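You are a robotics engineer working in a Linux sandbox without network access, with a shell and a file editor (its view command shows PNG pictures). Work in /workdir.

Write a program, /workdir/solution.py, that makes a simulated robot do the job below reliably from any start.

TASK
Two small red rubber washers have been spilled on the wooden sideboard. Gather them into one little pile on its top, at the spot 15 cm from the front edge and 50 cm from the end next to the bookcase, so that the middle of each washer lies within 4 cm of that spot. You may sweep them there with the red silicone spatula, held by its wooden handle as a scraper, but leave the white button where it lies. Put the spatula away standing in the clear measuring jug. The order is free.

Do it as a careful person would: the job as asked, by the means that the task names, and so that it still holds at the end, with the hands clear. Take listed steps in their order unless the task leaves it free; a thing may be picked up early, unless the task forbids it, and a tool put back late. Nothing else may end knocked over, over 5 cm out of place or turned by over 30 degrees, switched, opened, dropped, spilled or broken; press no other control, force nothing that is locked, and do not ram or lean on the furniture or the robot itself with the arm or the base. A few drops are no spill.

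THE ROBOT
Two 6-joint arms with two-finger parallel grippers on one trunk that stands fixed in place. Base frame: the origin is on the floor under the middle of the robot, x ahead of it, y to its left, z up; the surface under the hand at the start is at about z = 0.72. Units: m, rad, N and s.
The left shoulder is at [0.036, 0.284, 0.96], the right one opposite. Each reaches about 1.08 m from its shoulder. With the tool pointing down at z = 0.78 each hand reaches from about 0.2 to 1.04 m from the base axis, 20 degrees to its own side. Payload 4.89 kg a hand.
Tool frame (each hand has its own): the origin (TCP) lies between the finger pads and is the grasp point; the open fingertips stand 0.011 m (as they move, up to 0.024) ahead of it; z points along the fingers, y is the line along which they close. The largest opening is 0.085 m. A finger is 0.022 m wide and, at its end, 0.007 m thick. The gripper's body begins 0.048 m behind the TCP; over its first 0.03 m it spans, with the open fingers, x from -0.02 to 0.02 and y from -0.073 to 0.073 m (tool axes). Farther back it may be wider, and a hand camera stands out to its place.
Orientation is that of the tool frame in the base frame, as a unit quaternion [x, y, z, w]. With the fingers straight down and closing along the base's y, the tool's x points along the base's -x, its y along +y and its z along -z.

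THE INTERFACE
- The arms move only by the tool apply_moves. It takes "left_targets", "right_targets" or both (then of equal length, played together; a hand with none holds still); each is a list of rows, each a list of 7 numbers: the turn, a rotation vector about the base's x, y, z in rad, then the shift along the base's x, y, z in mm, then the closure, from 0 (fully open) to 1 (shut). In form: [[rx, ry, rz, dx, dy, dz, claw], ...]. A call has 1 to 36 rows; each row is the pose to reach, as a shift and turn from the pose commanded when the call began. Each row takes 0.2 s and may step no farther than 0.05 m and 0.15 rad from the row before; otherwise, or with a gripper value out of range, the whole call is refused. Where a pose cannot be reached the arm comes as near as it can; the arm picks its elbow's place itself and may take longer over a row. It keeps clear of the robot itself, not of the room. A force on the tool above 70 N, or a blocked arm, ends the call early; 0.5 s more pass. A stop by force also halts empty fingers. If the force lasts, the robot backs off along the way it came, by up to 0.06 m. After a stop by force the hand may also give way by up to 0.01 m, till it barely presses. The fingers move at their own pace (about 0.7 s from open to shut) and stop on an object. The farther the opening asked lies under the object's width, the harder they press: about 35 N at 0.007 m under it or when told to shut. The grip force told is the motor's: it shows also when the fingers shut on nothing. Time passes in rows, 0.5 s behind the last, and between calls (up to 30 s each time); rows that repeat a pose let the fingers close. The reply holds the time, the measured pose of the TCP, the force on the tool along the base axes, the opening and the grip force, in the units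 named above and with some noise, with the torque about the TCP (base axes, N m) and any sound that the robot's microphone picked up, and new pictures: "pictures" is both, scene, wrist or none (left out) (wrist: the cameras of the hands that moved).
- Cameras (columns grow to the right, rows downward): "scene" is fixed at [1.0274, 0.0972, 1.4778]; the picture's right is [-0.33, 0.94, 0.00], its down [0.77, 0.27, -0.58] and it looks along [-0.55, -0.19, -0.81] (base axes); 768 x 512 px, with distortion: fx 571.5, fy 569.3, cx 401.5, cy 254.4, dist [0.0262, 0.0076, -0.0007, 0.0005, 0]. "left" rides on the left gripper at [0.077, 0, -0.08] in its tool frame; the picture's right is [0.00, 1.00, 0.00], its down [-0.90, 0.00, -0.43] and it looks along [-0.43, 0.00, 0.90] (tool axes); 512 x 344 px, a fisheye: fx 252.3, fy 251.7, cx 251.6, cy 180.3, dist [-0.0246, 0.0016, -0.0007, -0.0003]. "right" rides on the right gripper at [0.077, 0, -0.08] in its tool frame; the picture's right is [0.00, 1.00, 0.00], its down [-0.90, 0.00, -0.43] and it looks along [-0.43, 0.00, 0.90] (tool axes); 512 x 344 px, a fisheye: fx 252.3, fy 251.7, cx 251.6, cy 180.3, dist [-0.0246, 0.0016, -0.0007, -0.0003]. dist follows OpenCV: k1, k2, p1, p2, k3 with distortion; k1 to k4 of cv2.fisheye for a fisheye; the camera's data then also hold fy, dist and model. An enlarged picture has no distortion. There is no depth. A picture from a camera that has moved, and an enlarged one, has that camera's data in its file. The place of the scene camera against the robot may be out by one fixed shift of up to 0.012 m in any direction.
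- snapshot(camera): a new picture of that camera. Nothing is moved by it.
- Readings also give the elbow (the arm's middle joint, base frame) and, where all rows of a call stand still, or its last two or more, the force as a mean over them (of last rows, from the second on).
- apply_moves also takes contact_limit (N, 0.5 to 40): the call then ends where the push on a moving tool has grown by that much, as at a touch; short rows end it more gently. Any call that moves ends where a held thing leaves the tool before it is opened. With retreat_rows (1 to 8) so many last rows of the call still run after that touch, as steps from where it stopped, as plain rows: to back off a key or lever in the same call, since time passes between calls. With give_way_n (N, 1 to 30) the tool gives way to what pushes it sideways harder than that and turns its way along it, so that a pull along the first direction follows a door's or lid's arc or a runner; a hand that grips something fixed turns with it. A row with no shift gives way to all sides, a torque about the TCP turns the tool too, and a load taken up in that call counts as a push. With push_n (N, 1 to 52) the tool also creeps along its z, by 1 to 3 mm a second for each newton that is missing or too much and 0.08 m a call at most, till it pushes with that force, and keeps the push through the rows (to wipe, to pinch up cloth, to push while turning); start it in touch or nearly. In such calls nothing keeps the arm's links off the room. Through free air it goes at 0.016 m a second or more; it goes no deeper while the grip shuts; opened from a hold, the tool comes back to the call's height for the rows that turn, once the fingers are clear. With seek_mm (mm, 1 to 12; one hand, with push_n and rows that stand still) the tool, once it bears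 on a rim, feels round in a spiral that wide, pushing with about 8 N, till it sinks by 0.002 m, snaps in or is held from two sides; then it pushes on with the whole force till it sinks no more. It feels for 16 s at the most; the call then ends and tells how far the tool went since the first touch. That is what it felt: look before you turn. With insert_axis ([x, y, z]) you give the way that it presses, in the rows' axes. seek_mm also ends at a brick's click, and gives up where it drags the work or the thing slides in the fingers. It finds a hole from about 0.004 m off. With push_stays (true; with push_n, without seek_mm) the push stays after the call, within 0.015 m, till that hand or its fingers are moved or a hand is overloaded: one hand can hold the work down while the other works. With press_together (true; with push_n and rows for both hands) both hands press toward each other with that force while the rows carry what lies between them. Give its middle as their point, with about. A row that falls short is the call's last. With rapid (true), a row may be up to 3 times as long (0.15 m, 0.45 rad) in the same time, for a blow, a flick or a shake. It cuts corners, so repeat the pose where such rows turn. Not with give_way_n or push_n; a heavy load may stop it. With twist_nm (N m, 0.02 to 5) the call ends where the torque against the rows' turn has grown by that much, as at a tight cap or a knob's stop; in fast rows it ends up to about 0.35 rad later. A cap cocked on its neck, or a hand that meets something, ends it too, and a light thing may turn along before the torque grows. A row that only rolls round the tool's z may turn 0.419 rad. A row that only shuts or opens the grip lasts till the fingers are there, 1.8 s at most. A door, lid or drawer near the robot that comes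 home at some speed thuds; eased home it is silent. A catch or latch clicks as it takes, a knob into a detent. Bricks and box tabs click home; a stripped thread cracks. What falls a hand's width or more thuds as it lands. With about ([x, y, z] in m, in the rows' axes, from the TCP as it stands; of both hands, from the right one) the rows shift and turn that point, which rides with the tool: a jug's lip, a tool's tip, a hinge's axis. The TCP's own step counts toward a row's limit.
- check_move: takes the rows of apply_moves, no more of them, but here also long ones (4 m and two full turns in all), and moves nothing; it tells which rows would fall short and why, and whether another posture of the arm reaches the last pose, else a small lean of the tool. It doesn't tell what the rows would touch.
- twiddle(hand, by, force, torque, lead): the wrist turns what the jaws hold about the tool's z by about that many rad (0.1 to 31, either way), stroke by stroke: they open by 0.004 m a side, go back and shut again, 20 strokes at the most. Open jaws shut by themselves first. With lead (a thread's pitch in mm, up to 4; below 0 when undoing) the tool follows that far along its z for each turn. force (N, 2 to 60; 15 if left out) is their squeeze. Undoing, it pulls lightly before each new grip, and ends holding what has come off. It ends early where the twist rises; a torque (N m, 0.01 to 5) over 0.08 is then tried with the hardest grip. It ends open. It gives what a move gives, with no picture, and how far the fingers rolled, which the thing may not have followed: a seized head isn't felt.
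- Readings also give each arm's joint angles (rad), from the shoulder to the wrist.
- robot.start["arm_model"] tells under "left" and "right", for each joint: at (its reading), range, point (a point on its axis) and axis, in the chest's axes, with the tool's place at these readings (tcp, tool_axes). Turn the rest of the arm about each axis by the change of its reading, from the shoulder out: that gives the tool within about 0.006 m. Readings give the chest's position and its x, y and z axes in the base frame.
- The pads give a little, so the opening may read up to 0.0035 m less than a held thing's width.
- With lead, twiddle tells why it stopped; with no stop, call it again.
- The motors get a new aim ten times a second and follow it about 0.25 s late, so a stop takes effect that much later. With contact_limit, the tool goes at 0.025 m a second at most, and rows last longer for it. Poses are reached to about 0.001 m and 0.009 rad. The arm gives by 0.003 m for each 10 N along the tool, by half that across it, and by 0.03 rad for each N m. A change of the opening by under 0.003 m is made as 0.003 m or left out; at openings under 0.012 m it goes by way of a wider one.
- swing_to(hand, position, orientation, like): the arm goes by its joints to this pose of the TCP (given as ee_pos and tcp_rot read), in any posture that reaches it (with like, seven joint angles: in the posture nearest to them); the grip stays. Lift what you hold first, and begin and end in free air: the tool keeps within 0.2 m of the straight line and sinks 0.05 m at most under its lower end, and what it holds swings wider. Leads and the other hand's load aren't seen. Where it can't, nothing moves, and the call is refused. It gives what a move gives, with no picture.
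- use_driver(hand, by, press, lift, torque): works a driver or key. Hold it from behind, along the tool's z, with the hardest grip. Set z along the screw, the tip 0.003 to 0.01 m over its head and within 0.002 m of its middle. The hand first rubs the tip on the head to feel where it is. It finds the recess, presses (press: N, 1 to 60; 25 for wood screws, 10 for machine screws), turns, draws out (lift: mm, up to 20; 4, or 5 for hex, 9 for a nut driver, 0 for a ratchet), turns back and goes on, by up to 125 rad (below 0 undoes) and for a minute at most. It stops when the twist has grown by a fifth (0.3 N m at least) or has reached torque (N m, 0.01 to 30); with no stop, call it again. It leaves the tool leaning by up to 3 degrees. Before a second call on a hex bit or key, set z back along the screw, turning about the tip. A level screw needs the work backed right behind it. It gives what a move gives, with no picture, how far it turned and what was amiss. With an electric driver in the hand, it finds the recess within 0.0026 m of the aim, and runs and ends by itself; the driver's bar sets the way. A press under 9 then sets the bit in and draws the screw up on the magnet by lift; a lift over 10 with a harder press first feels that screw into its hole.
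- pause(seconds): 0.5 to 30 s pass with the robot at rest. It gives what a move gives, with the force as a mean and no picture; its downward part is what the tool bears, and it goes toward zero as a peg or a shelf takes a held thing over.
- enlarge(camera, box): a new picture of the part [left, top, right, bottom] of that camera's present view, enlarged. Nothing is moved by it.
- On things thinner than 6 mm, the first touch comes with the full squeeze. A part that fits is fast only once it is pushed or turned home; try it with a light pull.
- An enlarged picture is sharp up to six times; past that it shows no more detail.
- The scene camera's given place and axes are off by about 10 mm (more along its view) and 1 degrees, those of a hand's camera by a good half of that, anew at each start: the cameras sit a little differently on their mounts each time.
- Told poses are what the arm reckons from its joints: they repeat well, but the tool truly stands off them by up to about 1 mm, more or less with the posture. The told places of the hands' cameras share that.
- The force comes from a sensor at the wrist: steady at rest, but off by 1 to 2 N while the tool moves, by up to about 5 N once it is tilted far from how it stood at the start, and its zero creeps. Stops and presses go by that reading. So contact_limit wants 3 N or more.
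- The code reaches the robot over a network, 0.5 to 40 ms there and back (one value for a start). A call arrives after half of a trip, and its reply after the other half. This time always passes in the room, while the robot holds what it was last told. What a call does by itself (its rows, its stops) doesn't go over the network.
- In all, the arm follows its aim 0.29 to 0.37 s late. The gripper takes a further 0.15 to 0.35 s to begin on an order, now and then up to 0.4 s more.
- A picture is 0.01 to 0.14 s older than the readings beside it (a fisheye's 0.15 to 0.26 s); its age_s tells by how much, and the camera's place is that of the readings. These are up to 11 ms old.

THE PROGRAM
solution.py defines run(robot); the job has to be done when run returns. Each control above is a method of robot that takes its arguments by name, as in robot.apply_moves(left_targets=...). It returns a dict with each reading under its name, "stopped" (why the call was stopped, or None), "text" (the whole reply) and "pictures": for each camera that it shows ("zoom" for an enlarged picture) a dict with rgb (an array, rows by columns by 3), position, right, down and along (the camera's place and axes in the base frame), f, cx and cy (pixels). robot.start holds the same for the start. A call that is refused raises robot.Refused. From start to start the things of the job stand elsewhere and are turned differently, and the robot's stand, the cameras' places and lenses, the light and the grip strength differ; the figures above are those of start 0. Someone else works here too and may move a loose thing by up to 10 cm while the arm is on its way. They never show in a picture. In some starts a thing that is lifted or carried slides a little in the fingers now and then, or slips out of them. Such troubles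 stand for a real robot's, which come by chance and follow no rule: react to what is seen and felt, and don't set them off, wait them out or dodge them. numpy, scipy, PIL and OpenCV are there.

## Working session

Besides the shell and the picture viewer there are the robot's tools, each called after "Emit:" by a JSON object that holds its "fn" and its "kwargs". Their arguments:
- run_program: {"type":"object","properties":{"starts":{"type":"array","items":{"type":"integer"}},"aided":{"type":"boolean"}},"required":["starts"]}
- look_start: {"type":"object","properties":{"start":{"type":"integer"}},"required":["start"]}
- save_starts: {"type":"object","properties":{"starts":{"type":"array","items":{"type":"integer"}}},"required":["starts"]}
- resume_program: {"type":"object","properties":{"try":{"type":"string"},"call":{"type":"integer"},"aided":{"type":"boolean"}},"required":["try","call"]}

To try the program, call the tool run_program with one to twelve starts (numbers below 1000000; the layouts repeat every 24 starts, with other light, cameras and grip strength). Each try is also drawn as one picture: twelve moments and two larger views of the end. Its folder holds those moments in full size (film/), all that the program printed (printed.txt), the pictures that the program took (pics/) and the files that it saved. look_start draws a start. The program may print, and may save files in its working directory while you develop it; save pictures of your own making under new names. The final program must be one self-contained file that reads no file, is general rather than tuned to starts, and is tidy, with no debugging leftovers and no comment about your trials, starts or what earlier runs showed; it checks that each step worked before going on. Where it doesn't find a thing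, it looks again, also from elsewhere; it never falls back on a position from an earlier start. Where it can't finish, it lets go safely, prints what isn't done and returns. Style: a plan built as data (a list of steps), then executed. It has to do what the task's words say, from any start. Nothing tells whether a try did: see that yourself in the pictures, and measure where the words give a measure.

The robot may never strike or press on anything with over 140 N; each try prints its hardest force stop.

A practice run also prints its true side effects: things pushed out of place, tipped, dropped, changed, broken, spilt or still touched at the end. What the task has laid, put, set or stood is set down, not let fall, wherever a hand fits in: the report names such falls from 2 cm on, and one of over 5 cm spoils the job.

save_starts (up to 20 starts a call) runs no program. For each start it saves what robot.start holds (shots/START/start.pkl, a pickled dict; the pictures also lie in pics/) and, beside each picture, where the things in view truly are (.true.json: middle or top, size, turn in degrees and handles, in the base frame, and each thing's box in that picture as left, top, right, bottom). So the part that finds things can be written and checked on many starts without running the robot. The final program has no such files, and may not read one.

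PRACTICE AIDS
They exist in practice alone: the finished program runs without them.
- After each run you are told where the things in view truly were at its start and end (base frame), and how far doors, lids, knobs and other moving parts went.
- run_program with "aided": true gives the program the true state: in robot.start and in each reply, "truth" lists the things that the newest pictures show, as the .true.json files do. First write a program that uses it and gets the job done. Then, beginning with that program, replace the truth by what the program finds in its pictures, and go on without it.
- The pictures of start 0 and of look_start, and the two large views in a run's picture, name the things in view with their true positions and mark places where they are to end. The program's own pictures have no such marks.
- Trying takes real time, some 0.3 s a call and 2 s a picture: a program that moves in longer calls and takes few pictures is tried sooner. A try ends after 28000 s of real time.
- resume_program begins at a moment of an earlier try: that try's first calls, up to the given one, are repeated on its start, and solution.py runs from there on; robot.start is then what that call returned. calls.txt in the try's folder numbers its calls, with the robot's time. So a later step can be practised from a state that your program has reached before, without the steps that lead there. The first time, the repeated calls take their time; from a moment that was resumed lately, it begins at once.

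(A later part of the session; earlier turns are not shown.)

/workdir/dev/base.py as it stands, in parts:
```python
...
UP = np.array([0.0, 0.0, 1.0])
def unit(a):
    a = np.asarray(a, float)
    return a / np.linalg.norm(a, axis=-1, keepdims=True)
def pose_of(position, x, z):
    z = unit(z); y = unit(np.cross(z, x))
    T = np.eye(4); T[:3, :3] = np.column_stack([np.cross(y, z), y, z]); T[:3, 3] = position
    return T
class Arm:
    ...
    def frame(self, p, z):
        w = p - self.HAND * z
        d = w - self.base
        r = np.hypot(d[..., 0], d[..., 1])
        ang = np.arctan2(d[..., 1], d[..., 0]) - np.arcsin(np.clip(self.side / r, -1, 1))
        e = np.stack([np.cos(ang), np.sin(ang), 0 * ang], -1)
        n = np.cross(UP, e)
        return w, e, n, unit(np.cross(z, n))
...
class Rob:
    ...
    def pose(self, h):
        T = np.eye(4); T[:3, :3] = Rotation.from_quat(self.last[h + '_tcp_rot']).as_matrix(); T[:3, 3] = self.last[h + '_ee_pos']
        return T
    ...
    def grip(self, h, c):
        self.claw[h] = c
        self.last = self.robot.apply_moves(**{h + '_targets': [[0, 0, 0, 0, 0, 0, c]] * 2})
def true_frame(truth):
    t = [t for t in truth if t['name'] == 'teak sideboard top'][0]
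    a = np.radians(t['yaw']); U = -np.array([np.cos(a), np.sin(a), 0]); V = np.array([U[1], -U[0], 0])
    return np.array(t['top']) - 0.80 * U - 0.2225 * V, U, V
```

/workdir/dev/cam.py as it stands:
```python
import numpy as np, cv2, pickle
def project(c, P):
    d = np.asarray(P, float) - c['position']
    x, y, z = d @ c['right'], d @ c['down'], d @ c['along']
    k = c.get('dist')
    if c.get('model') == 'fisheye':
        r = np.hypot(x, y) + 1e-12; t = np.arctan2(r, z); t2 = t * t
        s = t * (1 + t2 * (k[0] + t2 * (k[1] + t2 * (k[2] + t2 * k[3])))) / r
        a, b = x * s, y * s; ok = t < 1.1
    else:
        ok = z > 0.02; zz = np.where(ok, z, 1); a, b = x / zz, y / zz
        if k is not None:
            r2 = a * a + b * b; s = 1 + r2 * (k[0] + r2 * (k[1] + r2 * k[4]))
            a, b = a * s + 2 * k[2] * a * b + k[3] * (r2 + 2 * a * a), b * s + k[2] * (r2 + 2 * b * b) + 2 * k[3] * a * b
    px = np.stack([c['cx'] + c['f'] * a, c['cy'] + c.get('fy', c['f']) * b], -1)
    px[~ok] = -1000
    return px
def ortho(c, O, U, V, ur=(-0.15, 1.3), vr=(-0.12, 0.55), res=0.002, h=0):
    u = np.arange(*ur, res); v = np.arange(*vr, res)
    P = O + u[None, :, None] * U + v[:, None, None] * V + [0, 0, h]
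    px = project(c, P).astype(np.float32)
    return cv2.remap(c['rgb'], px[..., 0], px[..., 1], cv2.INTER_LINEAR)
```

View /tmp/a.png

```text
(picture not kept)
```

```bash
cd /workdir
cat > dev/exp_push.py <<'E'
def run(robot):
    R = Rob(robot); tr = robot.start['truth']
    O, U, V = true_frame(tr)
    at = lambda u, v, h: O + u * U + v * V + h * UP
    get = lambda n, t=None: [x for x in (t or tr) if x['name'] == n]
    def go(T, **k): return R.go('left', T, **k)
    def up(T, d):
        T = T.copy(); T[2, 3] += d; return T
    T = R.pose('right'); T[2, 3] = 1.12; R.go('right', T, hold=0)
    R.go('right', pose_of(R.arm['right'].base + [0.35, 0.134, 0.42], [-1, 0, 0], -UP))
    s = get('silicone spatula')[0]; a = np.radians(s['yaw']); d = np.array([np.cos(a), np.sin(a), 0]); c = np.array(s['centre'])
    lean = np.radians(60)
    tip = c + 0.133 * d; tip[2] = 0.7265
    p = tip - 0.230 * d; p[2] = 0.72 + 0.0215
    G = pose_of(p, UP, d * np.sin(lean) - UP * np.cos(lean))
    R.claw['left'] = 0.5
    go(up(G, 0.2)); go(up(G, 0.03)); go(G, step=0.005)
    R.grip('left', 1.0)
    G[:3, 3] -= 0.065 * d; go(up(G, 0.003), step=0.01); go(G); R.grip('left', 0.5)
    s = get('silicone spatula', robot.snapshot(camera='scene')['truth'])[0]; print(s)
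    a = np.radians(s['yaw']); d = np.array([np.cos(a), np.sin(a), 0]); tip = np.array(s['centre']) + 0.133 * d; tip[2] = 0.7265
    z = d * np.sin(lean) - UP * np.cos(lean)
    G = pose_of(tip - 0.230 * d - 0.005 * z, UP, z); go(G, step=0.005); print(R.last['left_force'])
    R.grip('left', 1.0); print(R.last['left_grip_width'], R.last['left_force'])
    hold = np.linalg.inv(R.pose('left')) @ pose_of(tip, UP, d)
    piv = hold[:3, 3] - 0.23 * hold[:3, 2]
    go(up(G, 0.04)); r = go(up(G, 0.15), pictures='wrist')
    w = min([np.array(x['centre']) for x in get('tap washer')], key=lambda w: w[1])
    other = max([np.array(x['centre']) for x in get('tap washer')], key=lambda w: w[1])
    def update(r):
        nonlocal hold
        s = get('silicone spatula', r['truth'])[0]
        c = (np.linalg.inv(R.pose('left')) @ np.r_[s['centre'], 1])[:3]
        ax = unit(c - piv); hold = pose_of(c + 0.133 * ax, [1, 0, 0], ax)
        return 'alpha %.1f L %.4f' % (np.degrees(np.arctan2(ax[0], ax[2])), np.linalg.norm(hold[:3, 3] - piv))
    def washer():
        for cam in ('right', 'scene', 'left'):
            ws = [np.array(x['centre']) for x in get('tap washer', robot.snapshot(camera=cam)['truth'])]
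            ws = [x for x in ws if np.linalg.norm(x - other) > 0.01]
            if ws: return ws[0]
    print(update(r))
    for tilt, clear, step in EXPS:
        w0 = w * [1, 1, 0] + [0, 0, 0.72]
        u0 = (w0 - O) @ U
        w1 = at(0.60 if u0 < 0.52 else 0.43, 0.12, 0)
        e = unit(w1 - w0); t = np.radians(tilt)
        face = e if e @ U > 0 else -e
        ax = -UP * np.cos(t) + e * np.sin(t)
        blade = lambda p: pose_of(p, face, ax) @ np.linalg.inv(hold)
        go(up(blade(w0 - 0.03 * e), 0.04)); a0 = update(go(up(blade(w0 - 0.03 * e), 0.02), pictures='wrist'))
        B = blade(w0 - 0.03 * e); go(up(B, 0.006))
        r = go(up(B, -0.008), step=0.001, contact_limit=3)
        dz = R.pose('left')[2, 3] - B[2, 3]
        r = go(up(B, dz + clear), hold=1); f0 = np.array(r['left_force']); t0 = np.array(r['left_wrist_torque'])
        E = up(blade(w1 - 0.014 * e), dz + clear)
        r = go(E, step=step, pictures='wrist'); f1 = r['left_force'] - f0; t1 = r['left_wrist_torque'] - t0
        a1 = update(r); sp = get('silicone spatula', r['truth'])[0]
        E[:3, 3] -= 0.01 * e; go(E, hold=0); go(up(E, 0.05), hold=0)
        w = washer()
        if w is None: print('lost'); return
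        print('tilt %d clear %.1f step %.0f dir %+d| dz %.1f | short %.0f side %.0f of %.0f wz %.3f| %s -> %s foot %.3f' % (tilt, clear * 1000, step * 1000, np.sign(e @ U), dz * 1000, 1000 * (w1 - w) @ e, 1000 * (w - w1) @ np.cross(UP, e), 1000 * np.linalg.norm(w1 - w0), w[2], a0, a1, sp['foot_top_z'][0]), np.round(f1, 1), np.round(t1, 2))
EXPS = [(15, 0.001, 0.008)] * 2 + [(15, 0.002, 0.008)] * 2 + [(28, 0.001, 0.008)] * 2 + [(28, 0.002, 0.008)] * 2 + [(0, 0.001, 0.008)] * 2 + [(0, 0.0, 0.008)] * 2 + [(-12, 0.0, 0.008)] * 2
E
cat dev/base.py dev/exp_push.py > solution.py
```

```text
(no output)
```

Emit:
{"fn": "run_program", "kwargs": {"starts": [15], "aided": true}}

```text
start 15: the program crashed; ended at 130 s after 72 calls; force stops 0; side effects: bowl scraper is still touched; picture: runs/008_start15/film.png
truly, at the start (base frame, m): tap washer middle [0.558, -0.193, 0.722], turned -141.0 degrees; teak sideboard top top [0.936, -0.016, 0.72], turned -135.0 degrees; tap washer middle [0.809, 0.058, 0.722], turned 106.0 degrees; silicone spatula middle [0.739, -0.08, 0.726], turned -44.0 degrees; water jug top [0.988, -0.005, 0.724], turned -66.0 degrees; coat button middle [0.688, -0.373, 0.722], turned 45.0 degrees; metronome rod middle [0.451, -0.409, 0.855], turned to 0.0 degrees (shut -32.0, open 32.0); metronome middle [0.495, -0.453, 0.825], turned -135.0 degrees; metronome catch middle [0.445, -0.403, 0.782], slid to 0.0 (shut 0.0, open 0.04); top teak sideboard drawer middle [0.516, -0.341, 0.597], slid to 0.0 (shut 0.0, open 0.338)
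truly, at the end (base frame, m): tap washer middle [0.727, -0.086, 0.722], turned -130.0 degrees; teak sideboard top top [0.936, -0.016, 0.72], turned -135.0 degrees; tap washer middle [0.809, 0.058, 0.722], turned 106.0 degrees; silicone spatula middle [0.761, -0.047, 0.859], turned -131.0 degrees; water jug top [0.988, -0.005, 0.724], turned -66.0 degrees; measuring jug middle [0.994, -0.018, 0.792], turned -66.0 degrees; coat button middle [0.688, -0.373, 0.722], turned 45.0 degrees; dusting pad middle [1.167, 0.036, 0.735]
truly, parts that move: metronome rod turns from -32 (shut) to 32 (open) degrees: 0 at the start, 0 to 0 on the way, 0 at the end; metronome catch slides from 0 (shut) to 40 (open) mm: 0 at the start, 0 to 0 on the way, 0 at the end; top teak sideboard drawer slides from 0 (shut) to 338 (open) mm: 0 at the start, 0 to 0 on the way, 0 at the end; right teak sideboard door turns from 0 (shut) to 108 (open) degrees: 0 at the start, 0 to 0 on the way, 0 at the end; metronome key turns from 0 (shut) to 360 (open) degrees: 0 at the start, 0 to 0 on the way, 0 at the end
{'name': 'silicone spatula', 'centre': [0.693, -0.033, 0.727], 'size': [0.266, 0.054, 0.013], 'yaw': -43.0, 'tilt': 0, 'foot_top_z': [0.72, 0.733], 'handles': [[0.657, 0.0, 0.727]]}
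[1.4, -1.9, -1.2]
0.0168 [1.7, -2.4, -0.9]
alpha 30.2 L 0.2306
tilt 15 clear 1.0 step 8 dir +1| dz -0.2 | short 36 side -2 of 196 wz 0.722| alpha 26.7 L 0.2290 -> alpha 18.2 L 0.2271 foot 0.723 [-5.5 -1.9 20.8] [-0.08  0.63  0.03]
tilt 15 clear 1.0 step 8 dir -1| dz 0.1 | short -5 side -1 of 134 wz 0.722| alpha 18.4 L 0.2272 -> alpha 20.0 L 0.2266 foot 0.718 [ 0.2  0.  -0.4] [-0.03  0.04 -0.03]
tilt 15 clear 2.0 step 8 dir +1| dz 0.3 | short 6 side -3 of 175 wz 0.722| alpha 20.3 L 0.2264 -> alpha 18.5 L 0.2250 foot 0.720 [-0.1 -0.5 -0.8] [ 0.06 -0.02 -0.02]
tilt 15 clear 2.0 step 8 dir -1| dz -0.2 | short 3 side -13 of 164 wz 0.722| alpha 18.1 L 0.2260 -> alpha 19.3 L 0.2251 foot 0.720 [-1.2 -0.6 -0.5] [ 0.1  -0.17  0.03]
tilt 28 clear 1.0 step 8 dir +1| dz 1.3 | short -3 side -4 of 167 wz 0.722| alpha 19.9 L 0.2251 -> alpha 19.6 L 0.2249 foot 0.717 [-0.5 -0.2  0.3] [ 0.   -0.05 -0.03]
Traceback (most recent call last):
  File "solution.py", line 122, in run
    r = go(up(B, -0.008), step=0.001, contact_limit=3)
  File "solution.py", line 76, in go
    def go(T, **k): return R.go('left', T, **k)
                           ~~~~^^^^^^^^^^^^^^^^
  File "solution.py", line 60, in go
    self.last = self.robot.apply_moves(**{h + '_targets': rows.tolist()}, **k)
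                ~~~~~~~~~~~~~~~~~~~~~~^^^^^^^^^^^^^^^^^^^^^^^^^^^^^^^^^^^^^^^^
Refused: row 1 steps farther than a row can; nothing moved
```

```bash
cd /workdir
python3 - <<'E'
s=open('/workdir/dev/exp_push.py').read()
s=s.replace("w1 = at(0.60 if u0 < 0.52 else 0.43, 0.12, 0)","sgn = 1 if u0 < 0.44 else (-1 if u0 > 0.56 else sgn); w1 = at(u0 + 0.085 * sgn, 0.11, 0)")
s=s.replace("face = e if e @ U > 0 else -e","face = e if FACE * (e @ U) > 0 else -e")
s=s.replace("r = go(E, step=step, pictures='wrist'); f1","r = go(E, step=step, pictures='wrist', contact_limit=3.5); st = 'STOP' if r['stopped'] else ''; f1")
s=s.replace("E[:3, 3] -= 0.01 * e; go(E, hold=0); go(up(E, 0.05), hold=0)","E = R.pose('left'); E[:3, 3] -= 0.01 * e; go(up(E, 0.002), hold=0); go(up(E, 0.04), hold=0)")
s=s.replace("np.round(f1, 1), np.round(t1, 2))","np.round(f1, 1), np.round(t1, 2), st)")
s=s.replace("go(up(blade(w0 - 0.03 * e), 0.04)); a0 = update(go(up(blade(w0 - 0.03 * e), 0.02), pictures='wrist'))","a0 = update(go(up(blade(w0 - 0.03 * e), 0.03), pictures='wrist'))")
s=s.replace(" foot %.3f","").replace(", sp['foot_top_z'][0])",")").replace(" step %.0f","").replace(" step * 1000,","")
s=s[:s.index("EXPS = ")]+"FACE = 1\nEXPS = [(t, c / 1000, 0.005) for t, c in [(0, 0), (0, 0.7), (0, 1.4), (8, 0.7), (8, 1.4), (8, 2.1), (16, 1.0), (16, 2.0), (-8, 0), (-8, 0.7)] for k in range(4)]\n"
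open('/workdir/dev/exp_push.py','w').write(s)
E
cat dev/base.py dev/exp_push.py > solution.py
```

```text
(no output)
```

Emit:
{"fn": "run_program", "kwargs": {"starts": [15], "aided": true}}

```text
start 15: the program crashed; ended at 427 s after 249 calls; force stops 0; side effects: bowl scraper is still touched; picture: runs/009_start15/film.png
truly, at the start (base frame, m): tap washer middle [0.558, -0.193, 0.722], turned -141.0 degrees; teak sideboard top top [0.936, -0.016, 0.72], turned -135.0 degrees; tap washer middle [0.809, 0.058, 0.722], turned 106.0 degrees; silicone spatula middle [0.739, -0.08, 0.726], turned -44.0 degrees; water jug top [0.988, -0.005, 0.724], turned -66.0 degrees; coat button middle [0.688, -0.373, 0.722], turned 45.0 degrees; metronome rod middle [0.451, -0.409, 0.855], turned to 0.0 degrees (shut -32.0, open 32.0); metronome middle [0.495, -0.453, 0.825], turned -135.0 degrees; metronome catch middle [0.445, -0.403, 0.782], slid to 0.0 (shut 0.0, open 0.04); top teak sideboard drawer middle [0.516, -0.341, 0.597], slid to 0.0 (shut 0.0, open 0.338)
truly, at the end (base frame, m): tap washer middle [0.725, -0.071, 0.722], turned -126.0 degrees; teak sideboard top top [0.936, -0.016, 0.72], turned -135.0 degrees; tap washer middle [0.809, 0.058, 0.722], turned 106.0 degrees; silicone spatula middle [0.736, -0.054, 0.87], turned -135.0 degrees; water jug top [0.988, -0.005, 0.724], turned -66.0 degrees; measuring jug middle [0.994, -0.018, 0.792], turned -66.0 degrees; coat button middle [0.688, -0.373, 0.722], turned 45.0 degrees
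truly, parts that move: metronome rod turns from -32 (shut) to 32 (open) degrees: 0 at the start, 0 to 0 on the way, 0 at the end; metronome catch slides from 0 (shut) to 40 (open) mm: 0 at the start, 0 to 0 on the way, 0 at the end; top teak sideboard drawer slides from 0 (shut) to 338 (open) mm: 0 at the start, 0 to 0 on the way, 0 at the end; right teak sideboard door turns from 0 (shut) to 108 (open) degrees: 0 at the start, 0 to 0 on the way, 0 at the end; metronome key turns from 0 (shut) to 360 (open) degrees: 0 at the start, 0 to 0 on the way, 0 at the end
 wz 0.722| alpha 31.9 L 0.2256 -> alpha 33.3 L 0.2246 [-0.2  0.7 -0.2] [-0.08 -0.02  0.06] STOP
tilt 8 clear 1.4 dir -1| dz 1.0 | short -8 side 4 of 85 wz 0.722| alpha 33.0 L 0.2244 -> alpha 33.1 L 0.2244 [-0.3  0.6 -1.1] [-0.1   0.06  0.03] 
tilt 8 clear 1.4 dir -1| dz 1.1 | short 1 side 6 of 85 wz 0.722| alpha 33.1 L 0.2245 -> alpha 34.3 L 0.2244 [ 0.5  0.  -1.2] [-0.06  0.13 -0.02] 
tilt 8 clear 2.1 dir +1| dz -0.0 | short 1 side 5 of 85 wz 0.722| alpha 34.6 L 0.2244 -> alpha 32.9 L 0.2246 [-0.9 -0.2  0. ] [ 0.03 -0.14  0.05] 
tilt 8 clear 2.1 dir +1| dz -0.5 | short 72 side -1 of 85 wz 0.722| alpha 33.3 L 0.2248 -> alpha 32.8 L 0.2240 [-0.1 -0.1 -0.2] [ 0.02 -0.01  0.  ] STOP
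tilt 8 clear 2.1 dir +1| dz 0.4 | short 8 side 4 of 85 wz 0.722| alpha 32.8 L 0.2237 -> alpha 29.0 L 0.2229 [-0.1 -1.3  0.1] [ 0.16 -0.04 -0.07] 
tilt 8 clear 2.1 dir -1| dz 0.4 | short 7 side 5 of 85 wz 0.722| alpha 29.0 L 0.2236 -> alpha 30.8 L 0.2236 [0.2 0.6 0.1] [-0.07  0.02  0.01] 
tilt 16 clear 1.0 dir -1| dz 0.7 | short -3 side -1 of 85 wz 0.722| alpha 30.8 L 0.2236 -> alpha 30.7 L 0.2231 [0.7 0.2 0.4] [ 0.05  0.07 -0.04] 
tilt 16 clear 1.0 dir +1| dz -0.8 | short -20 side -2 of 85 wz 0.722| alpha 31.2 L 0.2234 -> alpha 31.3 L 0.2235 [-1.2  0.4 -0.1] [-0.06 -0.16  0.02] 
tilt 16 clear 1.0 dir +1| dz 0.1 | short -3 side -2 of 85 wz 0.722| alpha 31.1 L 0.2229 -> alpha 30.8 L 0.2227 [-0.2 -0.8  0.1] [ 0.08 -0.05  0.  ] 
tilt 16 clear 1.0 dir -1| dz 13.9 | short 85 side -0 of 85 wz 0.722| alpha 30.9 L 0.2230 -> alpha 30.9 L 0.2233 [ 0.3 -0.5  0.4] [ 0.08  0.03 -0.07] 
Traceback (most recent call last):
  File "solution.py", line 122, in run
    r = go(up(B, -0.008), step=0.001, contact_limit=3)
  File "solution.py", line 76, in go
    def go(T, **k): return R.go('left', T, **k)
                           ~~~~^^^^^^^^^^^^^^^^
  File "solution.py", line 60, in go
    self.last = self.robot.apply_moves(**{h + '_targets': rows.tolist()}, **k)
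                ~~~~~~~~~~~~~~~~~~~~~~^^^^^^^^^^^^^^^^^^^^^^^^^^^^^^^^^^^^^^^^
Refused: row 1 steps farther than a row can; nothing moved
```

```bash
cd /workdir; cat runs/009_start15/printed.txt | tail -n +5 | head -28 | cut -c1-200
```

```text
tilt 0 clear 0.0 dir +1| dz -0.1 | short 1 side 1 of 90 wz 0.722| alpha 28.7 L 0.2284 -> alpha 27.2 L 0.2280 [0.5 0.7 0.4] [0.   0.08 0.  ] 
tilt 0 clear 0.0 dir +1| dz 0.3 | short 1 side 9 of 85 wz 0.722| alpha 27.3 L 0.2274 -> alpha 26.2 L 0.2279 [ 0.   0.6 -0.1] [-0.04 -0.02  0.02] 
tilt 0 clear 0.0 dir -1| dz 0.1 | short 31 side 6 of 85 wz 0.722| alpha 25.9 L 0.2277 -> alpha 26.4 L 0.2279 [ 0.2 -0.2 -0.5] [-0.1   0.16 -0.04] STOP
tilt 0 clear 0.0 dir -1| dz 0.4 | short 5 side 1 of 85 wz 0.722| alpha 26.4 L 0.2274 -> alpha 28.0 L 0.2274 [-0.4  1.2 -0.6] [-0.15  0.04  0.05] 
tilt 0 clear 0.7 dir -1| dz 0.1 | short 4 side 6 of 85 wz 0.722| alpha 27.8 L 0.2271 -> alpha 29.3 L 0.2275 [ 0.3  0.9 -1. ] [-0.14  0.11  0.01] 
tilt 0 clear 0.7 dir +1| dz -0.0 | short -2 side 7 of 85 wz 0.722| alpha 28.7 L 0.2272 -> alpha 28.0 L 0.2270 [-1.1  0.2  0.2] [-0.21  0.02  0.06] 
tilt 0 clear 0.7 dir +1| dz -0.7 | short 4 side 1 of 85 wz 0.722| alpha 28.4 L 0.2275 -> alpha 26.0 L 0.2263 [ 0.4 -0.1 -0.3] [-0.02  0.06 -0.04] 
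tilt 0 clear 0.7 dir +1| dz -0.3 | short 5 side 3 of 85 wz 0.722| alpha 26.3 L 0.2271 -> alpha 23.5 L 0.2264 [-0.2 -1.  -0.1] [ 0.11 -0.03 -0.04] 
tilt 0 clear 1.4 dir -1| dz 0.0 | short 25 side 6 of 85 wz 0.722| alpha 23.7 L 0.2264 -> alpha 28.9 L 0.2260 [0.3 0.1 1.8] [ 0.09 -0.09 -0.02] 
tilt 0 clear 1.4 dir -1| dz 0.2 | short 10 side 0 of 85 wz 0.722| alpha 28.8 L 0.2256 -> alpha 31.2 L 0.2256 [-0.6 -0.1  0. ] [ 0.03 -0.07  0.01] 
tilt 0 clear 1.4 dir -1| dz -0.1 | short 9 side -2 of 85 wz 0.722| alpha 31.3 L 0.2256 -> alpha 33.3 L 0.2253 [-0.7  0.9  0.8] [-0.05 -0.1   0.06] 
tilt 0 clear 1.4 dir +1| dz 0.1 | short 5 side 5 of 85 wz 0.722| alpha 33.5 L 0.2255 -> alpha 31.3 L 0.2253 [-0.2 -0.1 -0.4] [-0.03 -0.03  0.02] 
tilt 8 clear 0.7 dir +1| dz -0.5 | short -17 side -1 of 85 wz 0.722| alpha 31.3 L 0.2255 -> alpha 31.6 L 0.2257 [-0.8 -0.6 -0.5] [ 0.03 -0.07  0.01] 
tilt 8 clear 0.7 dir -1| dz 0.3 | short 4 side -2 of 85 wz 0.722| alpha 31.0 L 0.2256 -> alpha 32.0 L 0.2255 [ 0.2  0.9 -0.2] [-0.1   0.05  0.04] 
tilt 8 clear 0.7 dir -1| dz 0.3 | short 0 side 5 of 85 wz 0.722| alpha 32.1 L 0.2253 -> alpha 31.9 L 0.2255 [-0.1 -0.4 -0.9] [-0.01  0.04 -0.05] 
tilt 8 clear 0.7 dir +1| dz -0.0 | short -1 side -1 of 85 wz 0.722| alpha 32.5 L 0.2249 -> alpha 32.3 L 0.2249 [-1.3 -1.  -0.5] [-0.03 -0.02  0.01] 
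tilt 8 clear 1.4 dir +1| dz -0.0 | short -10 side 2 of 85 wz 0.722| alpha 32.6 L 0.2250 -> alpha 32.2 L 0.2250 [ 1.4 -0.4 -0.3] [ 0.03  0.18 -0.1 ] 
tilt 8 clear 1.4 dir -1| dz 0.0 | short 77 side 1 of 85 wz 0.722| alpha 31.9 L 0.2256 -> alpha 33.3 L 0.2246 [-0.2  0.7 -0.2] [-0.08 -0.02  0.06] STOP
tilt 8 clear 1.4 dir -1| dz 1.0 | short -8 side 4 of 85 wz 0.722| alpha 33.0 L 0.2244 -> alpha 33.1 L 0.2244 [-0.3  0.6 -1.1] [-0.1   0.06  0.03] 
tilt 8 clear 1.4 dir -1| dz 1.1 | short 1 side 6 of 85 wz 0.722| alpha 33.1 L 0.2245 -> alpha 34.3 L 0.2244 [ 0.5  0.  -1.2] [-0.06  0.13 -0.02] 
tilt 8 clear 2.1 dir +1| dz -0.0 | short 1 side 5 of 85 wz 0.722| alpha 34.6 L 0.2244 -> alpha 32.9 L 0.2246 [-0.9 -0.2  0. ] [ 0.03 -0.14  0.05] 
tilt 8 clear 2.1 dir +1| dz -0.5 | short 72 side -1 of 85 wz 0.722| alpha 33.3 L 0.2248 -> alpha 32.8 L 0.2240 [-0.1 -0.1 -0.2] [ 0.02 -0.01  0.  ] STOP
tilt 8 clear 2.1 dir +1| dz 0.4 | short 8 side 4 of 85 wz 0.722| alpha 32.8 L 0.2237 -> alpha 29.0 L 0.2229 [-0.1 -1.3  0.1] [ 0.16 -0.04 -0.07] 
tilt 8 clear 2.1 dir -1| dz 0.4 | short 7 side 5 of 85 wz 0.722| alpha 29.0 L 0.2236 -> alpha 30.8 L 0.2236 [0.2 0.6 0.1] [-0.07  0.02  0.01] 
tilt 16 clear 1.0 dir -1| dz 0.7 | short -3 side -1 of 85 wz 0.722| alpha 30.8 L 0.2236 -> alpha 30.7 L 0.2231 [0.7 0.2 0.4] [ 0.05  0.07 -0.04] 
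tilt 16 clear 1.0 dir +1| dz -0.8 | short -20 side -2 of 85 wz 0.722| alpha 31.2 L 0.2234 -> alpha 31.3 L 0.2235 [-1.2  0.4 -0.1] [-0.06 -0.16  0.02] 
tilt 16 clear 1.0 dir +1| dz 0.1 | short -3 side -2 of 85 wz 0.722| alpha 31.1 L 0.2229 -> alpha 30.8 L 0.2227 [-0.2 -0.8  0.1] [ 0.08 -0.05  0.  ] 
tilt 16 clear 1.0 dir -1| dz 13.9 | short 85 side -0 of 85 wz 0.722| alpha 30.9 L 0.2230 -> alpha 30.9 L 0.2233 [ 0.3 -0.5  0.4] [ 0.08  0.03 -0.07] 
```

```bash
cd /workdir
ls -l --time-style=full-iso runs/009_start15/pics | awk '{print $7,$9}' | sed -n '2p;10p;40p;$p'; ls -l --time-style=full-iso runs/009_start15/film.png
python3 - <<'E'
import glob
from PIL import Image, ImageDraw
fs=sorted(glob.glob('/workdir/runs/009_start15/pics/*_left.png'))
print(len(fs))
M=Image.new('RGB',(10*130,6*120))
for i,f in enumerate(fs[2:62]):
    im=Image.open(f).crop((200,0,305,97)).resize((130,120),Image.LANCZOS); ImageDraw.Draw(im).text((2,108),f[-12:-9])
    M.paste(im,((i%10)*130,(i//10)*120))
M.save('/tmp/a.png')
E
```

```text
00:00:00.000000000 000_left.json
00:00:00.000000000 018_left.json
00:00:00.000000000 071_right.json
00:00:00.000000000 280_left.png
-rw-r--r-- 1 agent agent 1348885 1970-01-01 00:00:00.000000000 +0000 runs/009_start15/film.png
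59
```

View /tmp/a.png

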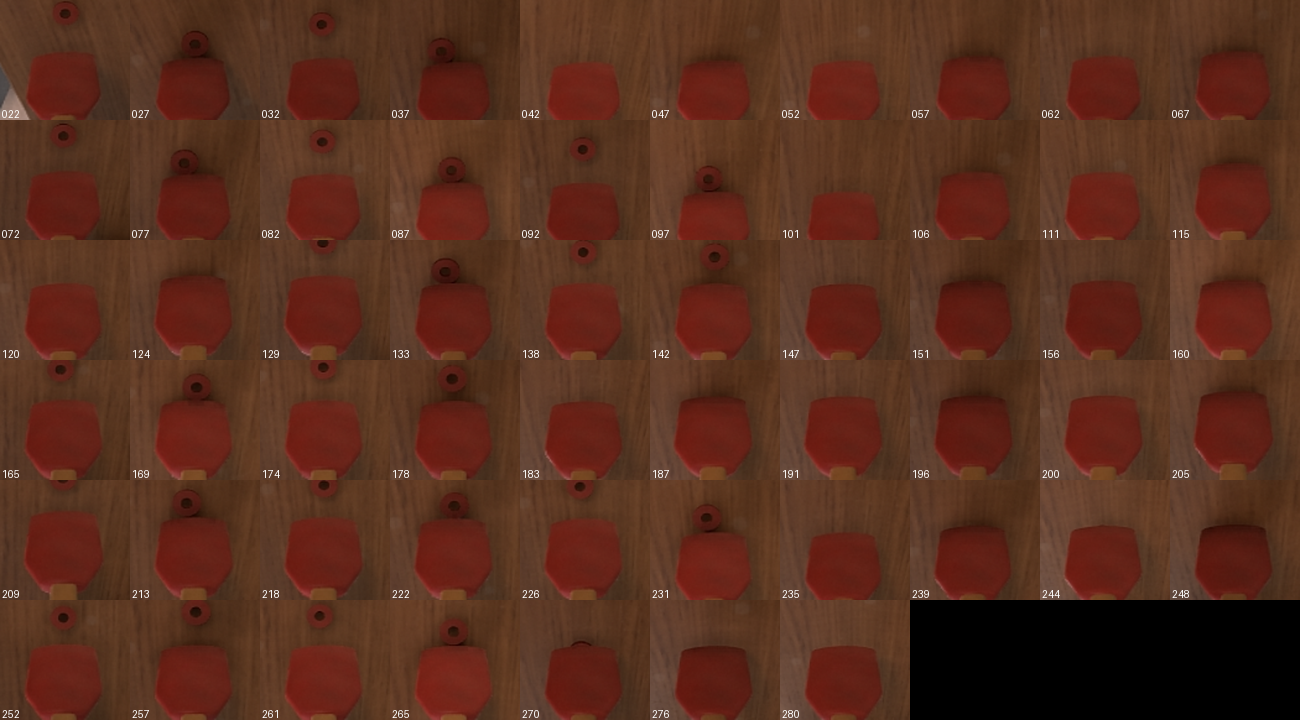

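```bash
cd /workdir
cat > dev/meas.py <<'E'
import sys; sys.path.insert(0,'/workdir/dev')
from cam import *
import json
from PIL import Image
from scipy.optimize import least_squares
from scipy.spatial.transform import Rotation
def load(run,n):
    c=json.load(open(f'/workdir/runs/{run}/pics/{n}.json')); c={k:(np.array(v) if isinstance(v,list) else v) for k,v in c.items()}
    c['rgb']=np.array(Image.open(f'/workdir/runs/{run}/pics/{n}.png').convert('RGB')); return c
def fix(c,e):
    A=np.column_stack([c['right'],c['down'],c['along']]); B=A@Rotation.from_rotvec(e[:3]).as_matrix()
    return dict(c,position=c['position']+A@e[3:],right=B[:,0],down=B[:,1],along=B[:,2])
E
python3 - <<'E'
import sys; sys.path.insert(0,'/workdir/dev')
from meas import *
z1,z2,z4=[load('004_start0',n) for n in('001_zoom','002_zoom','004_zoom')]
O=np.array([0.2476,-0.3896,0.72]);U=np.array([1,1,0])/2**.5;V=np.array([1,-1,0])/2**.5;UP=np.array([0,0,1.])
m=np.array([0.53,-0.417,0.72])
obs=[(z2,(270,60),(0.638,-0.115,0.724)),(z4,(723,477),(0.567,-0.197,0.724)),(z4,(527,372),m+.0565*U-.0565*V),(z4,(337,439),m+.0565*U+.0565*V),(z4,(653,55),O),(z2,(372,133),(0.73,-0.022,0.865))]
d=np.array([np.cos(np.radians(-122)),np.sin(np.radians(-122)),0]); c=np.array([0.798,-0.167,0.7265])
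obs+=[(z1,(532,455),c-.133*d),(z1,(237,36),c+.133*d)]
obs=obs[:5]+obs[6:]
f=lambda e:np.r_[np.concatenate([project(fix(z,e),np.array([P]))[0]-p for z,p,P in obs]),e[:3]/.017,e[3:]/.012]
r=least_squares(f,np.zeros(6)); print(r.x,np.round(r.fun,1)); e=r.x; np.save('/tmp/e0.npy',e)
n=np.cross(UP,d)
im=ortho(fix(z1,e),c+.133*d,-d,n,(-0.01,0.28),(-0.04,0.04),0.0002,0.001)
im=np.clip(im*1.7,0,255).astype(np.uint8)
for s in range(0,28): cv2.line(im,(50+s*50,0),(50+s*50,12 if s%5 else 25),(255,255,255),1)
for s in range(0,9): cv2.line(im,(0,s*50),(15,s*50),(255,255,255),1)
cv2.line(im,(0,200),(1450,200),(0,255,0),1)
j=np.array([0.73,-0.022,0.72]); a=np.linspace(0,2*np.pi,60); zz=fix(z2,e); J=np.clip(z2['rgb']*1.7,0,255).astype(np.uint8)
for r_,h in[(0.06,0.145),(0.052,0.055),(0.048,0.0)]:
    for p in project(zz,j+np.c_[r_*np.cos(a),r_*np.sin(a),0*a+h]): cv2.circle(J,tuple(np.round(p).astype(int)),1,(0,255,0),-1)
hd=np.array([np.cos(np.radians(47)),np.sin(np.radians(47)),0])
for r_,h in[(0.06,0.125),(0.08,0.125),(0.1,0.12),(0.1,0.08),(0.1,0.04),(-0.068,0.145)]: cv2.circle(J,tuple(np.round(project(zz,np.array([j+r_*hd+h*UP]))[0]).astype(int)),2,(255,255,0),-1)
M=np.clip(z4['rgb']*1.7,0,255).astype(np.uint8); zz=fix(z4,e)
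for s,h in[(0.0565,0),(0.019,0.21)]:
    for a_,b_ in[(1,1),(1,-1),(-1,1),(-1,-1)]: cv2.circle(M,tuple(np.round(project(zz,np.array([m+s*a_*U+s*b_*V+h*UP]))[0]).astype(int)),2,(0,255,0),-1)
for v,h in[(-0.0615,0.04),(-0.0615,0.135),(-0.0615,0.2),(-0.085,0.062)]: cv2.circle(M,tuple(np.round(project(zz,np.array([m+v*V+h*UP]))[0]).astype(int)),2,(0,255,255),-1)
out=np.zeros((400+470,1450,3),np.uint8); out[:400,:im.shape[1]]=im[:400,:1450]; out[400:,:500]=J[:470,130:630]; out[400:,500:1000]=M[:470,150:650]
Image.fromarray(out).save('/tmp/a.png')
E
```

```text
[-0.00560064  0.00463905  0.00671384 -0.00106031  0.01548955  0.01916729] [ 2.7  2.4  0.5  1.   2.6 -0.2  1.   0.7 -1.1 -1.6  0.1 -3.2 -5.6  1.4
 -0.3  0.3  0.4 -0.1  1.3  1.6]
```

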